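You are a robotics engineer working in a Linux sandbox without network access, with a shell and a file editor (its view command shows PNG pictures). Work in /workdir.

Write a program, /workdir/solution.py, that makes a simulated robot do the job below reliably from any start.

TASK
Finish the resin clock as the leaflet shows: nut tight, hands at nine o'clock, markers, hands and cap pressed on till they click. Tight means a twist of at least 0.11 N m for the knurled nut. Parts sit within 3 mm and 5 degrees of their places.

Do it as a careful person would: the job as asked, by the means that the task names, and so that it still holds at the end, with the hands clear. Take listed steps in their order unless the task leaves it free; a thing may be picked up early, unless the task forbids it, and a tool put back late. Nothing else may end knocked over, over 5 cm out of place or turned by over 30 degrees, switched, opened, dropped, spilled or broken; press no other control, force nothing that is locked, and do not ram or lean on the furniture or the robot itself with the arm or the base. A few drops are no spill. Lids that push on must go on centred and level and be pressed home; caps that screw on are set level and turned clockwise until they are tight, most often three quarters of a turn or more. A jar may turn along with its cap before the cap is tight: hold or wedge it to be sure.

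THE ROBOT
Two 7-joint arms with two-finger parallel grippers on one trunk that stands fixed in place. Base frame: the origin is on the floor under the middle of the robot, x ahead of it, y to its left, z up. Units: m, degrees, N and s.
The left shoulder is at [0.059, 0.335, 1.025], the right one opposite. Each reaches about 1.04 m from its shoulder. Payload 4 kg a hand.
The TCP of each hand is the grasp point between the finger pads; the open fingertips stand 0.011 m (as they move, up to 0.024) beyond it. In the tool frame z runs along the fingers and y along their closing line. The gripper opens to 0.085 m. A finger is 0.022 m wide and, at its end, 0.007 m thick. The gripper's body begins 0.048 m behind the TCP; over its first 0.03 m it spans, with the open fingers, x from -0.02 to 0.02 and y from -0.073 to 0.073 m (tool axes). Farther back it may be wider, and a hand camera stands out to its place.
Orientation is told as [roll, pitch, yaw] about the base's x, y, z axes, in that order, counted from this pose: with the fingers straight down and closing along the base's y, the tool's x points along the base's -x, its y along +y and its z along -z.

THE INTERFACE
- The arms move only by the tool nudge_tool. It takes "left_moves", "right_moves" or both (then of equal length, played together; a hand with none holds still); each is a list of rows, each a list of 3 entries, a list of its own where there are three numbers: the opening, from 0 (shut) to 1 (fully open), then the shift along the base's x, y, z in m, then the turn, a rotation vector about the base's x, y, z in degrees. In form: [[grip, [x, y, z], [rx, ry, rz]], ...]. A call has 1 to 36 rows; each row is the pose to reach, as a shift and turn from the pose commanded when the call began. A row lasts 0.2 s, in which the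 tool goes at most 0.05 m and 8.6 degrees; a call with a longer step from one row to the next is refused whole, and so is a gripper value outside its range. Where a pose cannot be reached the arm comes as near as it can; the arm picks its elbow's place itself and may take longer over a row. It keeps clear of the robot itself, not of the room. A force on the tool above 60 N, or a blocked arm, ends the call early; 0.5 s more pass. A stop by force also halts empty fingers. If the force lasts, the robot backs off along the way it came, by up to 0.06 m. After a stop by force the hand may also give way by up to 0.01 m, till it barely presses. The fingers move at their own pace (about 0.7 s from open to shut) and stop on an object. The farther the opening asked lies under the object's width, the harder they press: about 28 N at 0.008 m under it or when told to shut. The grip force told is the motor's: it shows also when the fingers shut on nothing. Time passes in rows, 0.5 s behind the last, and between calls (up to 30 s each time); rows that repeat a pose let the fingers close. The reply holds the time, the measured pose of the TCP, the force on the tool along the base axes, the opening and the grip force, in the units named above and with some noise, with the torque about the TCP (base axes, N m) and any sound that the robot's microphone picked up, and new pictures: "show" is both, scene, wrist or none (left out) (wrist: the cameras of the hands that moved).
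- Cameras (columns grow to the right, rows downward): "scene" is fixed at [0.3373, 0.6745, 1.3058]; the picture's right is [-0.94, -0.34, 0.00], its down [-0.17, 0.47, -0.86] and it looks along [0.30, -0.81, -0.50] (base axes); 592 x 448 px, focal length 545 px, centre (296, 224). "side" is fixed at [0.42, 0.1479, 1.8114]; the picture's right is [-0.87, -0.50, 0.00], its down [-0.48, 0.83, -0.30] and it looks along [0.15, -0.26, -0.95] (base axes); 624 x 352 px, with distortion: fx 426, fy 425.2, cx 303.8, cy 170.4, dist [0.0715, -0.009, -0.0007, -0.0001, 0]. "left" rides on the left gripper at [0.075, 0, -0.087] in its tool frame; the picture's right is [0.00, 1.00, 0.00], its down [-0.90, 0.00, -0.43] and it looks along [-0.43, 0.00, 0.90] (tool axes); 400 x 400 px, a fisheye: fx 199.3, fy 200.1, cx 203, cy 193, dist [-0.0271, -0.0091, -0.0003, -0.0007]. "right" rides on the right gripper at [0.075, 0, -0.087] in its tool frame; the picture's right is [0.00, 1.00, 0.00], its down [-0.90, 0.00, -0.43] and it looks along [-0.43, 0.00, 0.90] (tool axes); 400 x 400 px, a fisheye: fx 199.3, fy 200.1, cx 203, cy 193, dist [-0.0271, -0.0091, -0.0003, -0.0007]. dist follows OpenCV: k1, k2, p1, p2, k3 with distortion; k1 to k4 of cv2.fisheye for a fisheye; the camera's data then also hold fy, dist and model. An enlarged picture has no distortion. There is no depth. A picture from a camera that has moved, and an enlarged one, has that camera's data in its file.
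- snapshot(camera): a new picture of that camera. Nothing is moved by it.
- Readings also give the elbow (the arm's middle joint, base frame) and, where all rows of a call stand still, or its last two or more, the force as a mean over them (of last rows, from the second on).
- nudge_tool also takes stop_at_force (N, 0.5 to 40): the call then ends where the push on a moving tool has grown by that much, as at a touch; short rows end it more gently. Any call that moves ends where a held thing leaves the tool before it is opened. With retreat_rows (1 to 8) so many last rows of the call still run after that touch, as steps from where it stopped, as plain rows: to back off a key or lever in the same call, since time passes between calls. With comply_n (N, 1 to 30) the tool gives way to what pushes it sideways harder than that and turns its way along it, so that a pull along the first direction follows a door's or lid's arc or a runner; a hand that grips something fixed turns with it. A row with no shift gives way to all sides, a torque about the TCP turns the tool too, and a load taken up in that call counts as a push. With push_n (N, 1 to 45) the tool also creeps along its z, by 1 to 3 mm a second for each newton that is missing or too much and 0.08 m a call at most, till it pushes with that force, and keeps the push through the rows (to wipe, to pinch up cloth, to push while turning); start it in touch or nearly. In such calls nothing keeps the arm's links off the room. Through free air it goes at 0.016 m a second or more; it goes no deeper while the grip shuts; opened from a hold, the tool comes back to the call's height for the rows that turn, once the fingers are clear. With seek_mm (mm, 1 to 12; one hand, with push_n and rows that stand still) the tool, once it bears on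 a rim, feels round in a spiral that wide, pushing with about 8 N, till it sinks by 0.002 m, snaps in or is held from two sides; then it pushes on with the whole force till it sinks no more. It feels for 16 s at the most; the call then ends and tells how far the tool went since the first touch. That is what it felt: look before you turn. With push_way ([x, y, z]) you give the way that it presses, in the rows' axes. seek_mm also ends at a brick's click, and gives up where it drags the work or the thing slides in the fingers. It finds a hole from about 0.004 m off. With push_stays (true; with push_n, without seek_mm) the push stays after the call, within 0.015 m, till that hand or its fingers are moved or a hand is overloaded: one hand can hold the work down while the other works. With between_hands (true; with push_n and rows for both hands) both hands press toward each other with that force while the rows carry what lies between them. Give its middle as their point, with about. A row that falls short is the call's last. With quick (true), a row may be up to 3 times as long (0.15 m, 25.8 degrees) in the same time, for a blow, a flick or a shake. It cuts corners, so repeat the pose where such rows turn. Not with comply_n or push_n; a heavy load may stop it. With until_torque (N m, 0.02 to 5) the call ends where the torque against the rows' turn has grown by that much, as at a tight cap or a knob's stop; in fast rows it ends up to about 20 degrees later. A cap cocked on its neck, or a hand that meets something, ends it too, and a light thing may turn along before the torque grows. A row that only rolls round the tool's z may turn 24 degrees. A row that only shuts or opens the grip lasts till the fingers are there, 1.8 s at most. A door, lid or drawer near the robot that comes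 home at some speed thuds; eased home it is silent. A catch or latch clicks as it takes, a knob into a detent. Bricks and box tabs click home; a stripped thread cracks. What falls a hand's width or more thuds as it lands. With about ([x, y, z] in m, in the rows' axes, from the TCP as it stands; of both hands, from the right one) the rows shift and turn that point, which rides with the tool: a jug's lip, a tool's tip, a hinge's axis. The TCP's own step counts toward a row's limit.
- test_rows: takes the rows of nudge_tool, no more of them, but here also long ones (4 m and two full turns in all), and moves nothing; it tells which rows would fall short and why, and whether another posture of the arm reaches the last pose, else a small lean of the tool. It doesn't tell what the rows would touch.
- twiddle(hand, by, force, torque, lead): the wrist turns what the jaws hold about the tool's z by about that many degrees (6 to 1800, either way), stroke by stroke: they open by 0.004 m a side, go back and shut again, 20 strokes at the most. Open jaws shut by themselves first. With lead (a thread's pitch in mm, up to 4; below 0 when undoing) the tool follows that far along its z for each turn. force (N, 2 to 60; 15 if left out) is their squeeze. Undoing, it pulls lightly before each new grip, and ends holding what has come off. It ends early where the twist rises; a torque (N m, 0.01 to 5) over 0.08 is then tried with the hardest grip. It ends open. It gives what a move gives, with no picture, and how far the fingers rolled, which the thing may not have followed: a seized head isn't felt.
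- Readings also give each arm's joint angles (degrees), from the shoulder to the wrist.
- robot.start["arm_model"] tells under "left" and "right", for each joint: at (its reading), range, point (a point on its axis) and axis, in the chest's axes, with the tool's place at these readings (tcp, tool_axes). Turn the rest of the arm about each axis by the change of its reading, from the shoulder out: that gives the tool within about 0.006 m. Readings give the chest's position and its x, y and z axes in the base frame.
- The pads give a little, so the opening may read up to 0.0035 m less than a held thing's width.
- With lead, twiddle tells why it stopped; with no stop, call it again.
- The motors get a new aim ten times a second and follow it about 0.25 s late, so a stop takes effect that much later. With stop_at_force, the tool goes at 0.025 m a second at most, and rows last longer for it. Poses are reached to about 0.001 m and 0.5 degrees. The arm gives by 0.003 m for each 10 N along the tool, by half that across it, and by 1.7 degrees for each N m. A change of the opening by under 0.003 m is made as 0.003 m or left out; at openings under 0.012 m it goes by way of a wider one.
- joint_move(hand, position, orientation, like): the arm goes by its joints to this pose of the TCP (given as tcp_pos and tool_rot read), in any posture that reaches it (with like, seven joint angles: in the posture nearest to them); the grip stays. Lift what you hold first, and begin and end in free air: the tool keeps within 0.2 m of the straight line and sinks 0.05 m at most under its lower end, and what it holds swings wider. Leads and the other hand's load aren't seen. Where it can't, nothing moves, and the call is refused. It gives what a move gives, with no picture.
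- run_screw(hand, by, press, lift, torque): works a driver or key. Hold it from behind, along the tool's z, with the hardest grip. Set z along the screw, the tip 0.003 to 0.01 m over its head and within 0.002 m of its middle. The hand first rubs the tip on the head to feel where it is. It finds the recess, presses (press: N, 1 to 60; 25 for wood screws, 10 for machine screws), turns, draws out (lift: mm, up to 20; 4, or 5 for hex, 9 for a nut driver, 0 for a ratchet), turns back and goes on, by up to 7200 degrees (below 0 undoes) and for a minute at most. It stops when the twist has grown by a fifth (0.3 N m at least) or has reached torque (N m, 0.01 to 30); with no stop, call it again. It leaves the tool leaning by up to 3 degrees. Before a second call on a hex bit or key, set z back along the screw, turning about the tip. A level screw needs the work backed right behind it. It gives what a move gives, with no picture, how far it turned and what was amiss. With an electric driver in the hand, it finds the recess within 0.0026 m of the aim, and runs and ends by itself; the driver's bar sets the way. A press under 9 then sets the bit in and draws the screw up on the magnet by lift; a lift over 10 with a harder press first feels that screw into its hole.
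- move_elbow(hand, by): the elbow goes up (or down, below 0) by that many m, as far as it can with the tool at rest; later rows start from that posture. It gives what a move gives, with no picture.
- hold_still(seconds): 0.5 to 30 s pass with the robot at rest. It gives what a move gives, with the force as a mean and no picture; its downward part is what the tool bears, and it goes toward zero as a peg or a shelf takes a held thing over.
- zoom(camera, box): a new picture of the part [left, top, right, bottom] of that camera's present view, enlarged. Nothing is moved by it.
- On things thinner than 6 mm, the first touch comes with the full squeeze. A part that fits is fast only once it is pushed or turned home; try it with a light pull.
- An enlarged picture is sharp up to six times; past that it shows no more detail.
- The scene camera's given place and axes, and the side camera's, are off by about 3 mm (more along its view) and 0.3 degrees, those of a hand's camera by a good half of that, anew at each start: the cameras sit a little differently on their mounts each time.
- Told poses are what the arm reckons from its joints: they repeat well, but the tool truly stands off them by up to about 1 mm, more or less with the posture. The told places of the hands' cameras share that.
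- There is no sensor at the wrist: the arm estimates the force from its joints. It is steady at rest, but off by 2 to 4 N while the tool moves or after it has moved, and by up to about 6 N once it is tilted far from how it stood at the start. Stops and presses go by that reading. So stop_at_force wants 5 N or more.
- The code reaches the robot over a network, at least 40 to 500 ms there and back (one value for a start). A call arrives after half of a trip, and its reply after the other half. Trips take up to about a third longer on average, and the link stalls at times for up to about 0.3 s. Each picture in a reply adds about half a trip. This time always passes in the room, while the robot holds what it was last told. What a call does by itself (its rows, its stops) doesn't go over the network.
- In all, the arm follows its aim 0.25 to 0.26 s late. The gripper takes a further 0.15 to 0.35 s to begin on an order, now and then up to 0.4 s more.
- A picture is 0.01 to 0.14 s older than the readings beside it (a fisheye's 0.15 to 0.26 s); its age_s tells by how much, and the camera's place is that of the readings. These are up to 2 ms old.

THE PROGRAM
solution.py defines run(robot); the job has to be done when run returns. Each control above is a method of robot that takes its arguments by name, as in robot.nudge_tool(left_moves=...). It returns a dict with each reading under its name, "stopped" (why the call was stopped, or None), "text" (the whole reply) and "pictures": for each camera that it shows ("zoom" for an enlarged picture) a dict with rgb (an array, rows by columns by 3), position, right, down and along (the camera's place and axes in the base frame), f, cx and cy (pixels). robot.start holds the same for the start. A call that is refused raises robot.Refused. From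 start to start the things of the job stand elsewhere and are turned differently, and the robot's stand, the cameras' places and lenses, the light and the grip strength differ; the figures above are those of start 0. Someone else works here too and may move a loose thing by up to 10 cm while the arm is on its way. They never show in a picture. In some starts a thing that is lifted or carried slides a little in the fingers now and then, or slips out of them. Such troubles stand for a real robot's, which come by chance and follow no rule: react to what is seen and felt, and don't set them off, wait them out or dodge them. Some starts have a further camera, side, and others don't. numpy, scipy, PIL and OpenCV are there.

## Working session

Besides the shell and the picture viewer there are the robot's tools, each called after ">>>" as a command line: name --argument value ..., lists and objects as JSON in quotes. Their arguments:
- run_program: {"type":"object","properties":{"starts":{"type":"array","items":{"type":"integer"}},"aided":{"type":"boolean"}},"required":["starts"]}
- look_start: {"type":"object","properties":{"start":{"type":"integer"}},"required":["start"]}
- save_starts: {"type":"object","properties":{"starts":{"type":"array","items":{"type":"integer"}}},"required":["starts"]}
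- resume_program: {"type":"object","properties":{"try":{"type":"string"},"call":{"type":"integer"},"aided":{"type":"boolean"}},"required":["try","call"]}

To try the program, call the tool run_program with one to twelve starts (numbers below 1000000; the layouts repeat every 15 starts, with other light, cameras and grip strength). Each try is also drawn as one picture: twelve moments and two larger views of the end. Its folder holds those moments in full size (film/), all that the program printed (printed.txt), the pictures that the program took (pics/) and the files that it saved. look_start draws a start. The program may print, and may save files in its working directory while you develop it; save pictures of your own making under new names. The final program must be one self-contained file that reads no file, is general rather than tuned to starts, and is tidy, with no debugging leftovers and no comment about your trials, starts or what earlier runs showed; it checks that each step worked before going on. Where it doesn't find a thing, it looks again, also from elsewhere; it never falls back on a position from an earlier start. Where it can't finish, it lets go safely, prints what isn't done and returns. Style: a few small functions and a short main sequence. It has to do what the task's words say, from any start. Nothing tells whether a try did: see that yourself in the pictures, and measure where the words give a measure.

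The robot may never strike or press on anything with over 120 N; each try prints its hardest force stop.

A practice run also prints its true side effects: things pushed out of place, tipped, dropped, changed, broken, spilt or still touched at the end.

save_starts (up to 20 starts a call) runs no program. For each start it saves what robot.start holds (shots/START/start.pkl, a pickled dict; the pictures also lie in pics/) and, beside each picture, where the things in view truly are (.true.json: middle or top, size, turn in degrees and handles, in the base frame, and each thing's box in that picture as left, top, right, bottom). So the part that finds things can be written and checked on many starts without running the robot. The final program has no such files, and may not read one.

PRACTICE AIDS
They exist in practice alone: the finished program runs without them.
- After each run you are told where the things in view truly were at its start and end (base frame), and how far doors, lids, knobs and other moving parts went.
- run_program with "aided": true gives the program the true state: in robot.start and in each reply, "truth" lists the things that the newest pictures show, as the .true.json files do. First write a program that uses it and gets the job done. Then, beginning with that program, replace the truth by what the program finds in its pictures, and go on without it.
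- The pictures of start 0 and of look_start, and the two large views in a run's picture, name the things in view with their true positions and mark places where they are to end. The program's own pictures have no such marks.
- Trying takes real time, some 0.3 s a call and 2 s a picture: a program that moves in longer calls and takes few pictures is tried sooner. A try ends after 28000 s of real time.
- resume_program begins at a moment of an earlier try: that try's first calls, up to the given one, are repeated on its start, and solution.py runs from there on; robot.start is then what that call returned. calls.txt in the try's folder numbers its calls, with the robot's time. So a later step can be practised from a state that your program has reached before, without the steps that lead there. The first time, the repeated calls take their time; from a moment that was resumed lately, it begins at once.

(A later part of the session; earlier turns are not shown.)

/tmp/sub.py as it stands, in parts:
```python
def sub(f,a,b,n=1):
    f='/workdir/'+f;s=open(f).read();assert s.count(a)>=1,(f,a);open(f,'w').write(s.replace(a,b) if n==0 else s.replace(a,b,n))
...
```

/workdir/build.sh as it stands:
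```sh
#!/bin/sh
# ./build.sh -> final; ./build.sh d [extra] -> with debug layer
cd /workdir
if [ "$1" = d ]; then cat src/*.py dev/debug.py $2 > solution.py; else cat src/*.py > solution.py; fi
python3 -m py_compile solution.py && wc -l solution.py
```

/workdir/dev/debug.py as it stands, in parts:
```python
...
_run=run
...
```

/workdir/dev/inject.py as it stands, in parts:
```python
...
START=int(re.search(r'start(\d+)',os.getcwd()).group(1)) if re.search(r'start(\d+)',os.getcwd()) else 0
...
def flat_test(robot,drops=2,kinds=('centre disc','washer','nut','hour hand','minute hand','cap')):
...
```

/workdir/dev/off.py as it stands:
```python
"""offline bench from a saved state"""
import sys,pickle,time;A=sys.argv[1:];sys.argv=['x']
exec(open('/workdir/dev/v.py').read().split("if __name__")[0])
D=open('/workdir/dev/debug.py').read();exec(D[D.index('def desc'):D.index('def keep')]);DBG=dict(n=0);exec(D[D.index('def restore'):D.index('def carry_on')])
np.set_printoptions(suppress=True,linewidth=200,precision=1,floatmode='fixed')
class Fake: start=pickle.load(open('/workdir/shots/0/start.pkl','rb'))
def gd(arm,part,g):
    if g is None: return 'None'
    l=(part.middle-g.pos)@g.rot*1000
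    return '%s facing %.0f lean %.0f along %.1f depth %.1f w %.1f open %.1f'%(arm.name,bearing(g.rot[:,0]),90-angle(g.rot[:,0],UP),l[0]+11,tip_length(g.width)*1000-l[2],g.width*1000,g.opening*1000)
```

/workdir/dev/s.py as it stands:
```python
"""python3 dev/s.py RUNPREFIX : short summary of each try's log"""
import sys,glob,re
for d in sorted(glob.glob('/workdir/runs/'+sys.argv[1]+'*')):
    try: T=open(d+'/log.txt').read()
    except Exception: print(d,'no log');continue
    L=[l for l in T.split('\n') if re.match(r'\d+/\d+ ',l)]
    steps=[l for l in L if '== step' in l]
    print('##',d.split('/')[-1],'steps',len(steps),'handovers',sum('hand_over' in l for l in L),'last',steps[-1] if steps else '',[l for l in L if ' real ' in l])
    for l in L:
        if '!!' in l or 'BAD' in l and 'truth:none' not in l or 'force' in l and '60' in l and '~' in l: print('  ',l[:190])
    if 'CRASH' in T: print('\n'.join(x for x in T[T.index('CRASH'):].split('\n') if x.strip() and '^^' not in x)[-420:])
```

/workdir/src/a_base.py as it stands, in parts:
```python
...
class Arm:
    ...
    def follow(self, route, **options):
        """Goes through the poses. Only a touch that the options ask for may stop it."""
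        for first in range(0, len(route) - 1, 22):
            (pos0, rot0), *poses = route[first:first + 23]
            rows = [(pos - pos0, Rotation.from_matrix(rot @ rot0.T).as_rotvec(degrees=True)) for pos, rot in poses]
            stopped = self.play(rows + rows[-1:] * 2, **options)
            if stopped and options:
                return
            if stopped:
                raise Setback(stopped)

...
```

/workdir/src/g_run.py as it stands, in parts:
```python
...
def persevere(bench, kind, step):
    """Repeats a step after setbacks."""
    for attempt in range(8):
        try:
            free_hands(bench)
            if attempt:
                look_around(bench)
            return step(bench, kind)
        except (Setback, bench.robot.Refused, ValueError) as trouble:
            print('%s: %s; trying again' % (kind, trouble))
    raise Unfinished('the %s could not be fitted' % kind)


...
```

```bash
cd /workdir; python3 dev/s.py 028_start2; awk -F/ '$1>=500 && $1<=760' runs/028_start26/log.txt | grep -v '~' | cut -c1-150 | head -70
```

```text
## 028_start25 steps 18 handovers 6 last 818/1584 == step cap 1 ['848/1632 real 1822 s, cpu 93, rss 317']
   538/908 !! white marker: the white marker has moved; trying again
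   818/1584   relocate minute hand [ 729.6 -129.6  796.6]U m0.65 yaw-0.3 shift [-0.4  0.5  0.0] turn 0.0 truth:knurled nut err[-0.4  0.4 15.1] tilt0 BAD
   847/1629 !! The clock is finished.
## 028_start26 steps 18 handovers 7 last 998/2087 == step cap 1 ['1028/2143 real 2200 s, cpu 119, rss 317']
   517/987 !! white marker: stopped in row 8 (left hand): the held thing left the tool; the commanded pose is now the measured one; trying again
   721/1373 !! white marker: the white marker could not be brought into a pose to be taken; trying again
   919/1944 !! minute hand: stopped in row 9 (right hand): the held thing left the tool; the commanded pose is now the measured one; trying again
   933/1969 !! minute hand: the fingers hold 0 mm instead of 18; trying again
   988/2070   relocate minute hand [ 730.2 -129.5  797.0]U m0.59 yaw9.0 shift [-0.4  0.0  0.0] turn 0.0 truth:knurled nut err[ 0.2  0.5 15.5] tilt0 BAD
   998/2087   relocate minute hand [ 730.1 -129.6  797.0]U m0.60 yaw0.4 shift [-0.5 -0.1  0.0] turn 0.0 truth:knurled nut err[ 0.1  0.4 15.5] tilt0 BAD
   1027/2139 !! The clock is finished.
## 028_start28 steps 14 handovers 11 last 928/1792 == step washer 1 ['1248/2326 real 2083 s, cpu 193, rss 317']
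   526/1023 !! white marker: the white marker has slid too far in the fingers; trying again
   797/1543 !! white marker: the white marker could not be brought into a pose to be taken; trying again
   937/1807 !! washer: stopped in row 5 (left hand): the held thing left the tool; the commanded pose is now the measured one; trying again
   945/1818 identify [764.8  91.7] None truth:brass washer err[1.8 5.7 1.8] tilt23 BAD
   950/1828 identify [732.5 -45.4] None truth:brass marker err[  2.5 -23.4   5.8] tilt0 BAD
   954/1834 identify [749.3 -10.9] None truth:brass marker err[19.3 11.1  5.8] tilt0 BAD
   958/1840 identify [732.5 -45.4] None truth:brass marker err[  2.5 -23.4   5.8] tilt0 BAD
   969/1860 identify [767.0  83.3] None truth:brass washer err[ 4.0 -2.7  1.8] tilt23 BAD
   973/1865 identify [762.0  87.3] None truth:brass washer err[-1.0  1.3  1.8] tilt23 BAD
   979/1875 identify [761.3  79.3] None truth:brass washer err[-1.7 -6.7  1.8] tilt23 BAD
   1004/1915 identify [749.2 -13.0] None truth:brass marker err[19.2  9.0  5.8] tilt0 BAD
   1022/1948 identify [ 731.9 -214.8] None truth:brass marker err[ 1.9 23.2  5.8] tilt0 BAD
   1026/1954 identify [ 732.8 -214.8] None truth:brass marker err[ 2.8 23.2  5.8] tilt0 BAD
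   1059/2009 identify [766.3  90.3] None truth:brass washer err[3.3 4.3 1.8] tilt23 BAD
   1063/2015 identify [763.3  80.3] None truth:brass washer err[ 0.3 -5.7  1.8] tilt23 BAD
   1083/2052 identify [766.9  83.1] None truth:brass washer err[ 3.9 -2.9  1.8] tilt23 BAD
   1087/2058 identify [762.9  88.1] None truth:brass washer err[-0.1  2.1  1.8] tilt23 BAD
   1112/2102 identify [745.7 -11.2] None truth:brass marker err[15.7 10.8  5.8] tilt0 BAD
   1127/2128 identify [754.9  90.7] None truth:brass washer err[-8.1  4.7  1.8] tilt23 BAD
   1142/2154 identify [ 731.4 -214.9] None truth:brass marker err[ 1.4 23.1  5.8] tilt0 BAD
   1146/2161 identify [ 832.7 -114.5] None truth:brass marker err[-5.3 15.5  5.8] tilt0 BAD
   1150/2167 identify [ 683.1 -209.3] None truth:white marker err[ 7.1 13.7  6.8] tilt0 BAD
   1155/2176 identify [ 851.3 -112.6] None truth:brass marker err[13.3 17.4  5.8] tilt0 BAD
   1161/2186 identify [ 727.3 -214.4] None truth:brass marker err[-2.7 23.6  5.8] tilt0 BAD
   1165/2192 identify [ 730.1 -214.4] None truth:brass marker err[ 0.1 23.6  5.8] tilt0 BAD
   1247/2323 !! Stopped: no washer was found. Not fitted: washer, nut, hour hand, minute hand, cap.
509/970 identify [580.3 200.7] white marker [576.4 196.1 758.9]L46/-1 m0.79 truth: err[ 0.6  0.3 -0.1] tilt92
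509/970 pick left white marker [576.4 196.1 758.9]L46/-1 m0.79 twist 62 lean 0 open 16 
512/977   relocate white marker [576.4 195.3 758.9]L44/-1 m0.91 shift [-0.1 -0.8  0.0] turn 1.3 truth: err[ 0.6 -0.5 -0.1] tilt92
515/983   take left off [-0.2  0.4 -0.1] w5.6 F [-0.4 -1.1  3.5]
515/983 hand_over from left load axis [1.0 0.0 0.0]
517/987 !! white marker: stopped in row 8 (left hand): the held thing left the tool; the commanded pose is now the measured one; trying again
523/996 identify [659.3 192.1] white marker [654.2 190.7 759.2]L21/-1 m0.74 truth: err[0.7 0.3 0.2] tilt92
523/996 take_stock 0.09 missing ['white marker']
529/1006 identify [579.8 141.9] white marker [574.7 141.2 758.8]L-3/-1 m0.79 truth: err[ 0.4  0.1 -0.2] tilt92
529/1006 stock done; missing []
529/1006 pick left white marker [574.7 141.2 758.8]L-3/-1 m0.79 twist 19 lean 0 open 16 
532/1012   relocate white marker [574.2 140.9 758.9]L-3/-1 m0.89 shift [-0.5 -0.3  0.1] turn 0.2 truth: err[-0.1 -0.2 -0.2] tilt92
535/1018   take left off [ 0.3 -0.1  0.2] w6.1 F [-1.0  0.2  4.0]
535/1018 hand_over from left load axis [ 1.0 -0.0  0.0]
540/1030   relocate white marker [ 660.0 -129.6  820.6]L-91/44 m0.94 shift [-1.0 -0.2 -0.0] turn 0.9 truth: err[ 0.0  0.2 -0.3] tilt46
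543/1037   take right off [-0.5 -0.0  0.0] w13.6 F [-1.6  1.3  4.3]
548/1048   seat [ 675.8 -223.7  774.0] shift [-0.5 -0.8  0.0] m0.99
553/1058   gauge [0.0 0.0 0.1]
553/1058   relocate white marker [ 654.9 -227.2  797.1]U m0.63 shift [-0.0 -0.3 -0.0] turn 0.4 truth: err[-0.1 -0.2 -0.2] tilt1
557/1064   mate tries 1 at [ 0.3 -0.3  5.8] lean 15
566/1081   press 26 excess -0.3 clicked
566/1081 == step white marker 7
567/1082 pick left white marker [656.9 316.4 751.2]D m0.69 twist -47 lean -20 open 22 rough
571/1091   relocate white marker [656.7 316.6 751.2]D m0.76 shift [-0.2  0.2  0.0] turn 0.0 truth: err[-0.3  0.6  0.5] tilt180
574/1097   take left off [ 0.1  0.5 -0.1] w13.6 F [ 0.5 -0.9  1.8]
574/1097 put_down left tip True
584/1116 identify [580.3 230.7] white marker [573.3 231.8 759.2]L-13/-1 m0.76 truth: err[0.9 0.5 0.2] tilt92
584/1116 pick left white marker [573.3 231.8 759.2]L-13/-1 m0.76 twist -1 lean 0 open 16 
587/1122   relocate white marker [573.2 231.5 759.2]L-13/-1 m0.91 shift [-0.0 -0.3  0.0] turn 0.1 truth: err[0.8 0.2 0.2] tilt92
590/1128   take left off [0.5 0.4 0.2] w6.1 F [-0.1  1.0  2.9]
590/1128 hand_over from left load axis [ 1.0 -0.0  0.0]
595/1140   relocate white marker [ 659.3 -129.3  820.1]L-90/44 m0.92 shift [-1.3 -0.2 -0.2] turn 0.8 truth: err[-0.7  0.5  0.2] tilt47
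598/1146   take right off [-0.0 -0.1  0.3] w13.6 F [-1.3 -2.4  3.6]
604/1159   seat [823.3 -75.7 774.0] shift [-0.6 -0.5  0.0] m0.76
610/1170   gauge [-0.0 -0.0 -0.0]
610/1170   relocate white marker [802.5 -82.2 797.0]U m0.61 shift [ 0.6 -0.4  0.0] turn 0.5 truth: err[ 0.5 -0.2 -0.3] tilt2
614/1177   mate tries 1 at [ 0.6 -0.6  5.8] lean 18
623/1193   press 26 excess -0.4 clicked
623/1193 == step white marker 8
624/1194 pick left white marker [654.2 190.7 759.2]L21/-1 m0.74 twist 35 lean 0 open 22 rough
628/1204   relocate white marker [654.0 190.3 759.3]L21/-1 m0.89 shift [-0.2 -0.4  0.0] turn 0.5 truth: err[ 0.6 -0.2  0.3] tilt92
631/1210   take left off [-0.0  0.0 -0.5] w13.6 F [0.1 0.2 4.0]
631/1210 put_down left tip False
641/1226 identify [580.3 230.7] white marker [574.9 231.7 759.2]L-12/-1 m0.79 truth: err[0.5 0.3 0.1] tilt92
641/1226 pick left white marker [574.9 231.7 759.2]L-12/-1 m0.79 twist -1 lean 0 open 22 rough
644/1232   relocate white marker [575.0 231.1 759.2]L-11/-1 m0.88 shift [ 0.1 -0.5  0.0] turn 0.4 truth: err[ 0.6 -0.2  0.2] tilt92
647/1239   take left off [-0.3  0.4 -0.2] w13.6 F [0.5 0.2 0.9]
647/1239 put_down left tip False
657/1254 identify [580.3 230.7] white marker [575.5 232.8 758.9]L-12/-1 m0.78 truth: err[ 0.1  0.5 -0.1] tilt92
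657/1254 pick left white marker [575.5 232.8 758.9]L-12/-1 m0.78 twist 89 lean 0 open 27 rough
660/1263   relocate white marker [575.6 232.2 759.0]L-12/-1 m0.87 shift [ 0.1 -0.6  0.0] turn 0.4 truth: err[ 0.2 -0.1 -0.1] tilt92
663/1269   take left off [ 0.1 -0.4  0.3] w18.9 F [ 1.4 -0.4  1.9]
663/1269 put_down left tip False
673/1286 identify [580.3 230.7] white marker [574.2 232.6 759.0]L-11/-1 m0.77 truth: err[ 0.8  0.3 -0.0] tilt92
673/1286 pick left white marker [574.2 232.6 759.0]L-11/-1 m0.77 twist 1 lean 10 open 22 rough
676/1292   relocate white marker [574.3 232.2 759.0]L-11/-1 m0.88 shift [ 0.1 -0.4  0.0] turn 0.2 truth: err[ 0.9 -0.1 -0.0] tilt92
679/1298   take left off [ 0.4 -0.5 -0.5] w13.6 F [0.3 0.9 2.2]
679/1298 put_down left tip False
689/1313 identify [580.3 230.7] white marker [575.2 232.5 758.6]L-12/-1 m0.78 truth: err[-0.2  1.1 -0.4] tilt92
689/1313 pick left white marker [575.2 232.5 758.6]L-12/-1 m0.78 twist -1 lean 0 open 22 rough
692/1319   relocate white marker [574.9 232.1 758.7]L-12/-1 m0.91 shift [-0.3 -0.4  0.0] turn 0.1 truth: err[-0.5  0.7 -0.3] tilt92
695/1326   take left off [ 0.4 -0.1  0.0] w13.1 F [0.0 0.0 2.9]
695/1326 put_down left tip False
705/1341 identify [580.3 230.7] white marker [574.8 232.4 758.8]L-11/-1 m0.79 truth: err[ 0.5  0.1 -0.2] tilt92
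705/1341 pick left white marker [574.8 232.4 758.8]L-11/-1 m0.79 twist 91 lean 10 open 27 rough
708/1349   relocate white marker [575.2 231.7 758.9]L-11/-1 m0.84 shift [ 0.4 -0.7  0.1] turn 0.1 truth: err[ 0.8 -0.6 -0.1] tilt92
711/1356   take left off [-0.1  0.8 -0.1] w19.2 F [-1.4  1.8  4.2]
711/1356 put_down left tip False
721/1373 identify [580.3 230.7] white marker [576.6 232.5 759.2]L-12/-1 m0.79 truth: err[0.2 1.1 0.1] tilt92
721/1373 !! white marker: the white marker could not be brought into a pose to be taken; trying again
```

```bash
cd /workdir; awk -F/ '$1>=495 && $1<=570' runs/028_start28/log.txt | cut -c1-170 | head -40
```

```text
501/970   press 26 excess -0.4 clicked
501/970 == step white marker 5
502/971 pick left white marker [733.9 144.5 758.5]L-143/-1 m0.74 twist -128 lean 0 open 16 
506/981   relocate white marker [734.3 144.3 758.5]L-143/-1 m0.80 shift [ 0.4 -0.2 -0.0] turn 0.4 truth: err[ 0.0  0.3 -0.5] tilt92
509/988   take left off [ 0.2 -0.2 -0.2] w5.6 F [1.1 0.1 1.5]
509/988 hand_over from left load axis [1.0 0.0 0.0]
514/998   relocate white marker [ 659.7 -129.4  820.7]L-91/45 m0.92 shift [-0.4 -0.1  0.0] turn 0.8 truth: err[-0.3  0.4 -0.2] tilt46
517/1005   take right off [-0.4 -0.2 -0.1] w13.6 F [ 1.0 -1.5 -0.8]
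522/1016   seat [823.6 -76.4 773.8] shift [-0.4 -0.8  0.0] m0.66
525/1022     ~ nudge_tool stopped in row 6 (right hand): the held thing left the tool; the commanded pose is now the measured one
526/1023 !! white marker: the white marker has slid too far in the fingers; trying again
528/1026 take_stock 0.09 missing ['white marker']
536/1046 identify [ 824.0 -118.3] white marker [ 822.2 -123.6  781.3]L67/-0 m0.72 truth: err[ 0.8 -0.1  0.3] tilt92
536/1046 stock done; missing []
536/1046 pick right white marker [ 822.2 -123.6  781.3]L67/-0 m0.72 twist -39 lean 20 open 27 rough
539/1052   relocate white marker [ 822.1 -123.2  781.3]L67/-0 m0.77 shift [-0.1  0.4  0.1] turn 0.6 truth: err[0.7 0.3 0.3] tilt92
542/1059   take right off [ 0.5 -0.4  0.1] w19.2 F [-3.0 -0.8 -0.4]
542/1059 put_down right tip False
551/1078 identify [ 580.5 -259.8] white marker [ 577.3 -262.9  759.1]L9/-0 m0.70 truth: err[ 0.9 -0.7  0.0] tilt92
551/1078 pick right white marker [ 577.3 -262.9  759.1]L9/-0 m0.70 twist 1 lean 0 open 16 
554/1084   relocate white marker [ 576.9 -262.8  759.1]L9/-0 m0.90 shift [-0.4  0.1  0.0] turn 0.2 truth: err[ 0.6 -0.5  0.1] tilt92
557/1090   take right off [ 0.4  0.0 -0.2] w5.6 F [-1.8 -1.2  0.0]
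557/1090 hand_over from right load axis [1.0 0.0 0.0]
562/1102   relocate white marker [ 660.1 -129.9  820.2]L89/45 m0.93 shift [-0.1  0.3 -0.4] turn 0.8 truth: err[0.1 0.3 0.3] tilt46
565/1109   take left off [-0.0  0.1 -0.2] w13.6 F [-1.0  1.4 -1.0]
570/1121   seat [636.6 -75.4 773.8] shift [-0.3  0.6  0.0] m0.78
```

```bash
cd /workdir; cat > /tmp/p.py <<'E'
exec(open('/workdir/dev/sub.py').read())
sub('src/a_base.py',"if stopped and options:","if stopped and options and 'left the tool' not in stopped:")
sub('src/g_run.py','''    """Repeats a step after setbacks."""
''','''    """Repeats a step after setbacks."""
    bench.tried = []
''')
E
python3 /tmp/p.py; ./build.sh d; cat dev/idt.py dev/idl.py dev/rel.py; nproc; free -g | head -2
```

```text
1658 solution.py
"""offline identification test on kept views: python3 dev/idt.py RUN..."""
import sys,time,os;A=sys.argv[1:];sys.argv=['x']
exec(open('/workdir/dev/v.py').read().split("if __name__")[0])
D=open('/workdir/dev/debug.py').read();exec(D[D.index('def desc'):D.index('def keep')])
np.set_printoptions(suppress=True,linewidth=200,precision=1,floatmode='fixed')
import multiprocessing as mp
def one(run):
    out=[]
    for e in load(run):
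        if e['tag']!='id' or os.environ.get('NOT') and e['part'] and any(w in e['part'][0] for w in os.environ['NOT'].split()): continue
        kinds={k:1 for k in (e['kinds'] if 'hour hand' in e['kinds'] or 'minute hand' in e['kinds'] else [k for k in KIT if 'hand' not in k])}
        t=time.time();p=identify(e['views'],e['place'],kinds,e['levels'],False);s=vs_truth(p,e['views'],e['place'])
        out.append((run,e['n'],desc(p),s,p.match if p else 0,p.kind if p else '',time.time()-t))
    return out
runs=[d.split('/')[-1] for a in A for d in sorted(glob.glob('/workdir/runs/'+a+'*')) if glob.glob(d+'/views.pkl')]
with mp.Pool(2) as P: R=sum(P.map(one,runs,1),[])
for r in R:
    if 'BAD' in r[3] or r[4]<0.6 or r[5]=='cap' and r[4]<0.7: print(*r[:4])
for k in KIT: print(k,np.round(np.percentile([r[4] for r in R if r[5]==k and 'BAD' not in r[3]] or [0],[0,10,50])*100))
print(len(R),'time',np.mean([r[6] for r in R]))
"""offline: resting vs leaning identify for the id views of runs; args RUN:n,n,.. or RUN (only those with m<0.66)"""
exec(open('/workdir/dev/off.py').read())
for a in A:
    run,_,ns=a.partition(':');ns=[int(n) for n in ns.split(',') if n];ims=[]
    for e in load(run):
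        if e['tag']!='id' or ns and e['n'] not in ns: continue
        kinds={k:1 for k in e['kinds']};lost={k:1 for k,w in e['kinds'].items() if w==1}
        t=time.time();p=identify(e['views'],e['place'],e['kinds'],e['levels'],False)
        if not ns and (p and p.match>0.7 or e['n']<165): continue
        q=identify(e['views'],e['place'],lost,e['levels'],True)
        tl=lambda p:'' if p is None else ' tilt%.0f '%angle(p.axis,UP)+vs_truth(p,e['views'],e['place'])
        if ns or q or p: print(run,e['n'],'%.0fs'%(time.time()-t),'|',p and '%s %.2f'%(p.kind,p.match),'|',desc(q)+tl(q),flush=True)
"""offline relocate test: differences to the kept results"""
exec(open('/workdir/dev/off.py').read())
for d in [d for a in A for d in sorted(glob.glob('/workdir/runs/'+a+'*')) if glob.glob(d+'/views.pkl')]:
    for e in load(d.split('/')[-1]):
        if e['tag']=='re':
            p=relocate(Part(*e['prior']),e['views'],e['span'],e['leeway'],e['frame']);o=e['part'] and Part(*e['part'])
            if (p is None)!=(o is None) or p and np.linalg.norm(p.pos-o.pos)>0.0008: print(d[-12:],e['n'],desc(p),'| was',desc(o),p and vs_truth(p,e['views']))
            e['views']=0
2
               total        used        free      shared  buff/cache   available
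Mem:               3           0           3           0           0           3
```

```bash
cd /workdir; (timeout 500 python3 dev/idt.py 028_start25 028_start26 025_start4 2>&1 | cut -c1-170 | tail -30); (timeout 200 python3 dev/rel.py 028_start25 028_start26 2>&1 | cut -c1-200 | tail -12)
```

```text
028_start25 255 brass marker [ 573.5 -418.8  761.5]L-9/t91 m0.55 truth: err[-0.5 -0.1 -0.6] tilt92
028_start26 271 brass marker [ 571.2 -448.4  762.1]L-13/t91 m0.56 truth: err[0.2 0.1 0.1] tilt92
025_start4 138 cap [ 880.0 -285.8  745.5]L-6/t90 m0.66 truth:none
brass marker [55.0 60.0 73.0]
white marker [72.0 75.0 80.0]
centre disc [79.0 80.0 83.0]
washer [66.0 67.0 71.0]
nut [73.0 73.0 73.0]
hour hand [74.0 74.0 75.0]
minute hand [72.0 73.0 76.0]
cap [66.0 77.0 81.0]
106 time 2.5747011967425077
```

```bash
cd /workdir; timeout 550 python3 dev/idl.py 028_start28 2>&1 | cut -c1-200 | tail -30
```

```text
028_start28 201 5s | brass marker 0.68 | brass marker [ 576.9 -382.3  761.8]L-66/t91 m0.62 tilt91 truth: err[-0.2 -0.1 -0.2] tilt92
028_start28 257 5s | brass marker 0.63 | brass marker [ 571.7 -467.3  762.4]L-14/t93 m0.58 tilt93 truth: err[-0.4 -0.8  0.3] tilt92
028_start28 945 3s | None | washer [763.2  86.6 755.9]L-163/t26 m0.73 tilt26 truth: err[-0.2  0.5 -1.2] tilt23
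028_start28 969 3s | nut 0.51 | washer [763.1  86.8 755.7]L-163/t26 m0.73 tilt26 truth: err[-0.3  0.7 -1.4] tilt23
028_start28 973 3s | nut 0.51 | washer [763.2  86.7 755.9]L-162/t26 m0.71 tilt26 truth: err[-0.2  0.5 -1.2] tilt23
028_start28 979 3s | nut 0.53 | washer [763.1  86.7 755.7]L-162/t26 m0.72 tilt26 truth: err[-0.3  0.6 -1.4] tilt23
028_start28 1059 2s | nut 0.50 | washer [763.3  86.7 755.8]L-163/t26 m0.73 tilt26 truth: err[-0.1  0.6 -1.3] tilt23
028_start28 1063 2s | nut 0.53 | washer [763.2  86.7 755.8]L-161/t26 m0.72 tilt26 truth: err[-0.2  0.6 -1.3] tilt23
028_start28 1083 3s | None | washer [763.1  87.0 755.3]L-161/t26 m0.71 tilt26 truth: err[-0.3  0.8 -1.8] tilt23
028_start28 1087 3s | nut 0.54 | washer [763.1  86.7 755.8]L-163/t26 m0.72 tilt26 truth: err[-0.3  0.6 -1.4] tilt23
028_start28 1127 3s | None | washer [763.1  86.6 755.1]L-162/t26 m0.75 tilt26 truth: err[-0.3  0.5 -2.0] tilt23
```

```bash
cd /workdir; cat > dev/e.py <<'E'
def experiment(robot):
    if START>=30: flat_test(robot)
    else: _run(robot)
E
./build.sh d "dev/inject.py dev/e.py"
```

```text
1698 solution.py
```

>>> run_program --starts '[31,32,35,28]' --aided true

```text
start 31: the program ran to its end; ended at 1667 s after 732 calls; force stops 0; side effects: none; picture: runs/030_start31/film.png
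truly, at the start (base frame, m): centre disc middle [0.785, 0.08, 0.762], turned -90.0 degrees; brass washer middle [0.785, 0.15, 0.761], turned -90.0 degrees; brass marker middle [0.641, -0.553, 0.75], turned 177.0 degrees; brass marker middle [0.589, -0.451, 0.762], turned 115.0 degrees; brass marker middle [0.562, -0.379, 0.762], turned -127.0 degrees; brass marker middle [0.563, -0.319, 0.762], turned 143.0 degrees; white marker middle [0.695, 0.075, 0.765], turned -90.0 degrees; white marker middle [0.716, 0.109, 0.759], turned 68.0 degrees; white marker middle [0.747, 0.159, 0.759], turned -8.0 degrees; white marker middle [0.723, 0.236, 0.759], turned -154.0 degrees; white marker middle [0.65, 0.051, 0.759], turned 63.0 degrees; white marker middle [0.583, 0.093, 0.759], turned 23.0 degrees; white marker middle [0.657, 0.193, 0.759], turned -137.0 degrees; white marker middle [0.63, 0.225, 0.765], turned -90.0 degrees; knurled nut middle [0.765, 0.212, 0.756], turned 146.0 degrees; hour hand middle [0.705, -0.374, 0.763], turned 90.0 degrees
truly, at the end (base frame, m): centre disc middle [0.729, -0.13, 0.776], turned -93.0 degrees; brass washer middle [0.73, -0.13, 0.78], turned -161.0 degrees; brass marker middle [0.641, -0.553, 0.75], turned 177.0 degrees; brass marker middle [0.589, -0.451, 0.762], turned 115.0 degrees; brass marker middle [0.562, -0.379, 0.762], turned -127.0 degrees; brass marker middle [0.563, -0.319, 0.762], turned 143.0 degrees; white marker middle [0.695, 0.075, 0.765], turned -90.0 degrees; white marker middle [0.719, 0.108, 0.759], turned -16.0 degrees; white marker middle [0.747, 0.162, 0.759], turned 76.0 degrees; white marker middle [0.724, 0.233, 0.759], turned -70.0 degrees; white marker middle [0.653, 0.05, 0.759], turned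 -21.0 degrees; white marker middle [0.585, 0.091, 0.759], turned -61.0 degrees; white marker middle [0.659, 0.191, 0.759], turned -53.0 degrees; white marker middle [0.63, 0.225, 0.765], turned -90.0 degrees; knurled nut middle [0.729, -0.13, 0.785], turned -57.0 degrees; hour hand middle [0.729, -0.108, 0.793], turned -90.0 degrees

start 32: the program ran to its end; ended at 1861 s after 1012 calls; force stops 0; side effects: none; picture: runs/030_start32/film.png
truly, at the start (base frame, m): centre disc middle [0.785, 0.08, 0.762], turned -90.0 degrees; brass washer middle [0.785, 0.15, 0.761], turned -90.0 degrees; brass marker middle [0.591, -0.491, 0.762], turned 67.0 degrees; brass marker middle [0.578, -0.441, 0.762], turned -34.0 degrees; brass marker middle [0.506, -0.368, 0.75], turned 167.0 degrees; brass marker middle [0.575, -0.325, 0.762], turned -131.0 degrees; white marker middle [0.695, 0.075, 0.765], turned -90.0 degrees; white marker middle [0.722, 0.145, 0.759], turned 170.0 degrees; white marker middle [0.695, 0.175, 0.765], turned -90.0 degrees; white marker middle [0.661, 0.284, 0.749], turned -40.0 degrees; white marker middle [0.584, 0.058, 0.759], turned -162.0 degrees; white marker middle [0.562, 0.115, 0.759], turned 155.0 degrees; white marker middle [0.63, 0.175, 0.765], turned -90.0 degrees; white marker middle [0.574, 0.295, 0.747], turned 129.0 degrees; knurled nut middle [0.745, 0.193, 0.756], turned 90.0 degrees; hour hand middle [0.705, -0.374, 0.763], turned 90.0 degrees
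truly, at the end (base frame, m): centre disc middle [0.73, -0.13, 0.776], turned -106.0 degrees; brass washer middle [0.73, -0.13, 0.78], turned -124.0 degrees; brass marker middle [0.591, -0.491, 0.762], turned 67.0 degrees; brass marker middle [0.578, -0.441, 0.762], turned -34.0 degrees; brass marker middle [0.506, -0.368, 0.75], turned 167.0 degrees; brass marker middle [0.575, -0.325, 0.762], turned -131.0 degrees; white marker middle [0.695, 0.075, 0.765], turned -90.0 degrees; white marker middle [0.723, 0.148, 0.759], turned 86.0 degrees; white marker middle [0.695, 0.175, 0.765], turned -90.0 degrees; white marker middle [0.661, 0.284, 0.749], turned -40.0 degrees; white marker middle [0.585, 0.055, 0.759], turned -77.0 degrees; white marker middle [0.563, 0.118, 0.759], turned 71.0 degrees; white marker middle [0.63, 0.175, 0.765], turned -90.0 degrees; white marker middle [0.574, 0.295, 0.747], turned 129.0 degrees; knurled nut middle [0.73, -0.13, 0.785], turned -92.0 degrees; hour hand middle [0.716, -0.272, 0.755], turned 161.0 degrees

start 35: the program ran to its end; ended at 1067 s after 536 calls; force stops 0; side effects: none; picture: runs/030_start35/film.png
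truly, at the start (base frame, m): centre disc middle [0.785, 0.13, 0.762], turned -90.0 degrees; brass washer middle [0.785, 0.2, 0.761], turned -90.0 degrees; brass marker middle [0.563, -0.498, 0.75], turned -176.0 degrees; brass marker middle [0.653, -0.383, 0.762], turned -170.0 degrees; brass marker middle [0.604, -0.277, 0.762], turned 83.0 degrees; brass marker middle [0.531, -0.239, 0.75], turned -135.0 degrees; white marker middle [0.695, 0.125, 0.765], turned -90.0 degrees; white marker middle [0.695, 0.175, 0.765], turned -90.0 degrees; white marker middle [0.749, 0.242, 0.759], turned 2.0 degrees; white marker middle [0.759, 0.305, 0.759], turned 101.0 degrees; white marker middle [0.572, 0.128, 0.759], turned -66.0 degrees; white marker middle [0.592, 0.194, 0.759], turned -117.0 degrees; white marker middle [0.66, 0.24, 0.759], turned 0.0 degrees; white marker middle [0.61, 0.345, 0.749], turned -24.0 degrees; knurled nut middle [0.751, 0.39, 0.744], turned 20.0 degrees; hour hand middle [0.705, -0.324, 0.763], turned 90.0 degrees
truly, at the end (base frame, m): centre disc middle [0.73, -0.08, 0.776], turned -53.0 degrees; brass washer middle [0.73, -0.081, 0.78], turned -121.0 degrees; brass marker middle [0.563, -0.498, 0.75], turned -176.0 degrees; brass marker middle [0.653, -0.383, 0.762], turned -170.0 degrees; brass marker middle [0.604, -0.277, 0.762], turned 83.0 degrees; brass marker middle [0.531, -0.239, 0.75], turned -135.0 degrees; white marker middle [0.695, 0.125, 0.765], turned -90.0 degrees; white marker middle [0.695, 0.175, 0.765], turned -90.0 degrees; white marker middle [0.749, 0.239, 0.759], turned -83.0 degrees; white marker middle [0.762, 0.305, 0.759], turned 17.0 degrees; white marker middle [0.575, 0.129, 0.759], turned 18.0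 degrees; white marker middle [0.595, 0.192, 0.759], turned -33.0 degrees; white marker middle [0.66, 0.237, 0.759], turned -84.0 degrees; white marker middle [0.61, 0.345, 0.749], turned -24.0 degrees; knurled nut middle [0.73, -0.08, 0.785], turned -63.0 degrees; hour hand middle [0.73, -0.058, 0.793], turned -90.0 degrees

start 28: the program ran to its end; ended at 2030 s after 958 calls; force stops 0; side effects: none; picture: runs/030_start28/film.png
truly, at the start (base frame, m): 
truly, at the end (base frame, m): centre disc middle [0.731, -0.13, 0.776], turned -107.0 degrees; brass washer middle [0.731, -0.13, 0.78], turned -124.0 degrees; brass marker middle [0.622, -0.13, 0.776], turned 127.0 degrees; brass marker middle [0.73, -0.022, 0.776], turned 71.0 degrees; brass marker middle [0.838, -0.13, 0.776], turned -43.0 degrees; brass marker middle [0.73, -0.238, 0.776], turned 28.0 degrees; white marker middle [0.676, -0.036, 0.776], turned -99.0 degrees; white marker middle [0.824, -0.076, 0.775], turned 97.0 degrees; white marker middle [0.637, -0.076, 0.775], turned 106.0 degrees; white marker middle [0.637, -0.184, 0.775], turned 65.0 degrees; white marker middle [0.676, -0.223, 0.775], turned 90.0 degrees; white marker middle [0.784, -0.037, 0.775], turned 102.0 degrees; white marker middle [0.824, -0.184, 0.775], turned 91.0 degrees; white marker middle [0.784, -0.224, 0.775], turned 88.0 degrees; knurled nut middle [0.73, -0.13, 0.785], turned 89.0 degrees; hour hand middle [0.73, -0.108, 0.793], turned -90.0 degrees
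```

```bash
cd /workdir; python3 dev/s.py 030 | cut -c1-170 | sed 's/; the commanded pose is now the measured one//; s/; trying again//'
```

```text
## 030_start28 steps 18 handovers 12 last 928/1976 == step cap 1 ['958/2030 real 1928 s, cpu 96, rss 317']
   265/484 !! brass marker: stopped in row 9 (right hand): the held thing left the tool
   315/584 !! brass marker: stopped in row 3 (left hand): the held thing left the tool
   928/1976   relocate minute hand [ 730.6 -130.4  796.8]U m0.65 yaw0.0 shift [-0.5 -0.2  0.0] turn 0.0 truth:knurled nut err[ 0.6 -0.4 15.3] tilt0 BAD
   957/2026 !! The clock is finished.
## 030_start31 steps 6 handovers 1 last 656/1524 == step cap 1 ['732/1667 real 1386 s, cpu 186, rss 317']
   168/306 !! INJECTED drop of centre disc row 0 at [724.9 -94.7 818.3]
   170/309 !! centre disc: injected drop
   184/337 !! centre disc: the fingers hold 0 mm instead of 42
   205/385 !! centre disc: the fingers hold 0 mm instead of 42
   254/489 !! INJECTED drop of washer row 9 at [724.8 -94.3 820.5]
   256/492 !! washer: injected drop
   274/529 !! INJECTED drop of washer row 1 at [705.1 -96.5 817.6]
   276/532 !! washer: injected drop
   293/570 !! washer: the fingers hold 0 mm instead of 25
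   337/661 !! INJECTED drop of nut row 10 at [708.3 -57.8 804.0]
   339/664 !! nut: injected drop
   356/700 identify LEAN [716.9  10.9] nut [721.3   9.2 757.3]L94/t60 m0.51 truth:knurled nut err[0.1 2.7 3.3] tilt0 BAD
   362/719 !! nut: the fingers hold 0 mm instead of 20
   382/763 identify [724.9  12.0] None truth:knurled nut err[1.9 4.0 3.7] tilt0 BAD
   420/861 identify [722.8  13.6] None truth:knurled nut err[-0.2  5.6  3.7] tilt0 BAD
   420/861 identify LEAN [722.8  13.6] nut [722.8   8.2 758.3]L93/t62 m0.50 truth:knurled nut err[-0.3  3.7  4.2] tilt0 BAD
   423/874   relocate nut [723.2   8.6 758.3]L96/t62 m0.47 shift [0.4 0.4 0.0] turn 2.7 truth:knurled nut err[-0.1  4.1  4.2] tilt0 BAD
   428/887 !! INJECTED drop of nut row 12 at [613.4 139.2 786.9]
   430/890 !! nut: injected drop
   540/1302 !! INJECTED drop of hour hand row 1 at [ 702.0 -315.9  781.0]
   542/1304 !! hour hand: injected drop
   562/1343 !! INJECTED drop of hour hand row 8 at [ 698.6 -261.5  796.0]
   564/1346 !! hour hand: injected drop
   606/1432 !! INJECTED drop of minute hand row 6 at [ 728.6 -194.7  808.6]
   608/1434 !! minute hand: injected drop
   621/1459 !! minute hand: the fingers hold 0 mm instead of 18
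   656/1524   relocate minute hand [ 729.1 -130.4  796.8]U m0.68 yaw-0.3 shift [-0.0 -0.0  0.0] turn 0.0 truth:knurled nut err[ 0.1 -0.4 15.3] tilt0 BAD
   670/1552 !! INJECTED drop of cap row 0 at [ 698.8 -111.0  817.9]
   672/1555 !! cap: injected drop
   693/1599 !! INJECTED drop of cap row 0 at [ 684.2 -173.8  809.5]
   695/1602 !! cap: injected drop
## 030_start32 steps 6 handovers 1 last 931/1727 == step cap 1 ['1012/1861 real 1570 s, cpu 237, rss 319']
   190/285 !! INJECTED drop of washer row 3 at [752.0  18.6 798.5]
   192/287 !! washer: injected drop
   204/304 identify [767.5  88.1] None truth:brass washer err[3.5 2.1 1.7] tilt22 BAD
   236/359 !! INJECTED drop of nut row 10 at [699.6 -78.1 809.5]
   238/361 !! nut: injected drop
   259/404 !! INJECTED drop of nut row 8 at [ 683.4 -174.6  806.4]
   261/407 !! nut: injected drop
   346/746 !! INJECTED drop of hour hand row 7 at [ 697.7 -274.8  797.1]
   348/748 !! hour hand: injected drop
   367/777 !! INJECTED drop of hour hand row 5 at [ 697.5 -247.4  795.2]
   369/780 !! hour hand: injected drop
   442/899 !! hour hand: the hour hand could not be brought into a pose to be taken
   512/1016 !! hour hand: the hour hand could not be brought into a pose to be taken
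   582/1133 !! hour hand: the hour hand could not be brought into a pose to be taken
   652/1249 !! hour hand: the hour hand could not be brought into a pose to be taken
   722/1368 !! hour hand: the hour hand could not be brought into a pose to be taken
   792/1488 !! hour hand: the hour hand could not be brought into a pose to be taken
   792/1488 !! UNFINISHED the hour hand could not be fitted
   800/1506 !! INJECTED drop of minute hand row 6 at [ 728.9 -195.0  808.6]
   802/1509 !! minute hand: injected drop
   807/1516 identify [ 694.4 -264.7] None truth:hour hand err[-21.6   7.3   4.7] tilt0 BAD
   828/1549 !! minute hand: stopped in row 3 (right hand): the held thing left the tool
   836/1558 identify [ 734.2 -159.4] minute hand [ 730.3 -138.1  784.3]U m0.64 yaw-83.0 truth:knurled nut err[ 0.2 -8.0  2.8] tilt0 BAD
   836/1558 identify LEAN [ 734.2 -159.4] minute hand [ 729.7 -130.3  806.1]L39/t169 m0.72 yaw-83.0 truth:knurled nut err[ 0.2  0.1 17.7] tilt0 BAD
   842/1566 identify [ 738.8 -279.6] None truth:hour hand err[22.8 -7.6  4.7] tilt0 BAD
   846/1572 identify [ 737.5 -204.6] minute hand [ 729.5 -134.6  783.9]U m0.64 yaw-82.7 truth:knurled nut err[-0.6 -4.4  2.4] tilt0 BAD
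   846/1572 identify LEAN [ 737.5 -204.6] minute hand [ 729.7 -130.4  806.4]L33/t166 m0.70 yaw-83.2 truth:knurled nut err[ 0.4  0.1 18.0] tilt0 BAD
   886/1644 identify [ 737.1 -203.9] minute hand [ 730.2 -135.7  783.3]U m0.64 yaw-82.9 truth:knurled nut err[ 0.1 -5.6  1.8] tilt0 BAD
   886/1644 identify LEAN [ 737.1 -203.9] minute hand [ 729.5 -130.3  806.8]L30/t164 m0.70 yaw-83.0 truth:knurled nut err[ 0.4  0.2 18.4] tilt0 BAD
   890/1650 identify [ 737.8 -278.7] None truth:hour hand err[21.8 -6.7  4.7] tilt0 BAD
   900/1669 identify [ 716.8 -273.3] None truth:hour hand err[ 0.8 -1.3  4.7] tilt0 BAD
   904/1675 identify [ 745.0 -199.9] minute hand [ 729.1 -135.2  783.9]U m0.65 yaw-82.2 truth:knurled nut err[-1.0 -5.0  2.4] tilt0 BAD
   904/1675 identify LEAN [ 745.0 -199.9] minute hand [ 729.8 -130.2  806.7]L34/t166 m0.71 yaw-83.0 truth:knurled nut err[ 0.5  0.2 18.3] tilt0 BAD
   931/1727 !! UNFINISHED no minute hand was found
   946/1753 !! INJECTED drop of cap row 0 at [ 698.5 -111.4  818.0]
   948/1756 !! cap: injected drop
   971/1795 !! INJECTED drop of cap row 2 at [ 698.2 -111.8  818.4]
   973/1798 !! cap: injected drop
## 030_start35 steps 6 handovers 0 last 466/958 == step cap 1 ['536/1067 real 940 s, cpu 104, rss 317']
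   167/260 !! INJECTED drop of centre disc row 1 at [754.1  42.8 796.5]
   169/262 !! centre disc: injected drop
   189/301 !! INJECTED drop of centre disc row 6 at [723.6 -44.7 818.5]
   191/303 !! centre disc: injected drop
   257/420 !! INJECTED drop of nut row 8 at [719.8 152.6 785.5]
   259/422 !! nut: injected drop
   290/475 !! nut: stopped in row 3 (left hand): the held thing left the tool
   326/542 !! INJECTED drop of nut row 16 at [ 684.9 -124.7  807.4]
   328/545 !! nut: injected drop
   386/830 !! INJECTED drop of hour hand row 17 at [ 700.7 -158.6  816.7]
   388/833 !! hour hand: injected drop
   403/856 !! INJECTED drop of hour hand row 4 at [ 699.6 -134.9  817.0]
   405/859 !! hour hand: injected drop
   466/958   relocate minute hand [730.4 -79.0 796.7]U m0.67 yaw-0.3 shift [0.7 0.3 0.0] turn 0.0 truth:knurled nut err[ 0.4  1.0 15.2] tilt0 BAD
   474/972 !! INJECTED drop of cap row 0 at [ 795.8 -251.7  776.5]
   476/975 !! cap: injected drop
   496/1006 !! INJECTED drop of cap row 1 at [ 771.0 -221.5  784.2]
   498/1008 !! cap: injected drop
```

```bash
cd /workdir; awk -F/ '$1>=346 && $1<=445' runs/030_start32/log.txt | cut -c1-170 | head -50; python3 dev/v.py 330 6 030_start32 374-445
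```

```text
346/746 !! INJECTED drop of hour hand row 7 at [ 697.7 -274.8  797.1]
348/748 !! hour hand: injected drop; trying again
353/754 identify [ 769.8 -351.7] minute hand [ 769.7 -350.9  761.1]U m0.77 yaw-90.1 truth:none
353/754 take_stock 0.09 missing ['hour hand']
359/762 identify [ 699.7 -302.4] hour hand [ 698.6 -300.5  752.5]U m0.77 yaw-48.1 truth: err[-0.4 -0.3  1.1] tilt0
359/762 stock done; missing []
359/762 pick right hour hand [ 698.6 -300.5  752.5]U m0.77 yaw-48.1 twist -50 lean 18 open 28 rise 0.6 
362/767   relocate hour hand [ 699.2 -300.8  752.7]U m0.78 yaw-48.1 shift [ 0.6 -0.2  0.1] turn 0.0 truth: err[ 0.2 -0.5  1.3] tilt0
365/773   take right off [-0.3  0.4 -0.7] w17.8 F [-1.0  0.7  2.4]
367/777 !! INJECTED drop of hour hand row 5 at [ 697.5 -247.4  795.2]
369/780 !! hour hand: injected drop; trying again
370/781 take_stock 0.09 missing ['hour hand']
376/787 identify [ 697.3 -266.5] hour hand [ 694.4 -264.6  752.7]U m0.56 yaw-19.1 truth: err[-0.3  0.0  1.2] tilt0
376/787 identify LEAN [ 697.3 -266.5] hour hand [ 694.1 -269.7  761.0]L77/t117 m0.54 yaw-15.9 truth: err[ 0.3 -0.8  2.2] tilt0
376/787 stock done; missing []
376/787 drag hour hand [ 694.4 -264.6  752.7]U m0.56 yaw-19.1 way 255
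381/800 take_stock 0.09 missing ['hour hand']
387/806 identify [ 725.4 -276.6] hour hand [ 694.4 -264.5  752.6]U m0.58 yaw-19.1 truth: err[-0.3  0.1  1.0] tilt0
387/806 identify LEAN [ 725.4 -276.6] hour hand [ 694.3 -269.2  760.0]L75/t116 m0.53 yaw-16.6 truth: err[ 0.6 -0.6  1.8] tilt0
387/806 stock done; missing []
387/806 drag hour hand [ 694.4 -264.5  752.6]U m0.58 yaw-19.1 way 255
392/819 take_stock 0.09 missing ['hour hand']
398/825 identify [ 731.4 -277.5] hour hand [ 694.4 -264.7  753.4]U m0.59 yaw-19.1 truth: err[-0.4 -0.1  1.9] tilt0
398/825 identify LEAN [ 731.4 -277.5] hour hand [ 694.5 -264.8  753.6]U m0.53 yaw-19.1 truth: err[-0.3 -0.3  2.0] tilt0
398/825 stock done; missing []
398/825 drag hour hand [ 694.4 -264.7  753.4]U m0.59 yaw-19.1 way 255
403/838 take_stock 0.09 missing ['hour hand']
409/844 identify [ 694.4 -265.7] hour hand [ 694.7 -264.7  753.2]U m0.55 yaw-19.1 truth: err[-0.1 -0.1  1.7] tilt0
409/844 identify LEAN [ 694.4 -265.7] hour hand [ 694.5 -269.9  761.7]L77/t118 m0.53 yaw-15.9 truth: err[ 0.7 -1.1  2.9] tilt0
409/844 stock done; missing []
409/844 drag hour hand [ 694.7 -264.7  753.2]U m0.55 yaw-19.1 way 255
414/856 take_stock 0.09 missing ['hour hand']
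420/863 identify [ 695.6 -266.7] hour hand [ 694.4 -265.2  752.8]U m0.57 yaw-19.1 truth: err[-0.3 -0.6  1.3] tilt0
420/863 identify LEAN [ 695.6 -266.7] hour hand [ 694.1 -270.3  761.3]L77/t118 m0.54 yaw-16.1 truth: err[ 0.3 -1.5  2.5] tilt0
420/863 stock done; missing []
420/863 drag hour hand [ 694.4 -265.2  752.8]U m0.57 yaw-19.1 way 255
425/874 take_stock 0.09 missing ['hour hand']
431/881 identify [ 726.4 -276.2] hour hand [ 694.5 -264.7  753.0]U m0.59 yaw-19.1 truth: err[-0.2 -0.2  1.5] tilt0
431/881 identify LEAN [ 726.4 -276.2] hour hand [ 694.6 -264.8  753.1]U m0.53 yaw-19.1 truth: err[-0.2 -0.2  1.5] tilt0
431/881 stock done; missing []
431/881 drag hour hand [ 694.5 -264.7  753.0]U m0.59 yaw-19.1 way 255
436/893 take_stock 0.09 missing ['hour hand']
442/899 identify [ 725.5 -275.8] hour hand [ 694.6 -264.8  753.2]U m0.58 yaw-19.1 truth: err[-0.2 -0.2  1.7] tilt0
442/899 identify LEAN [ 725.5 -275.8] hour hand [ 694.6 -264.9  753.2]U m0.52 yaw-19.1 truth: err[-0.1 -0.3  1.7] tilt0
442/899 stock done; missing []
442/899 !! hour hand: the hour hand could not be brought into a pose to be taken; trying again
```

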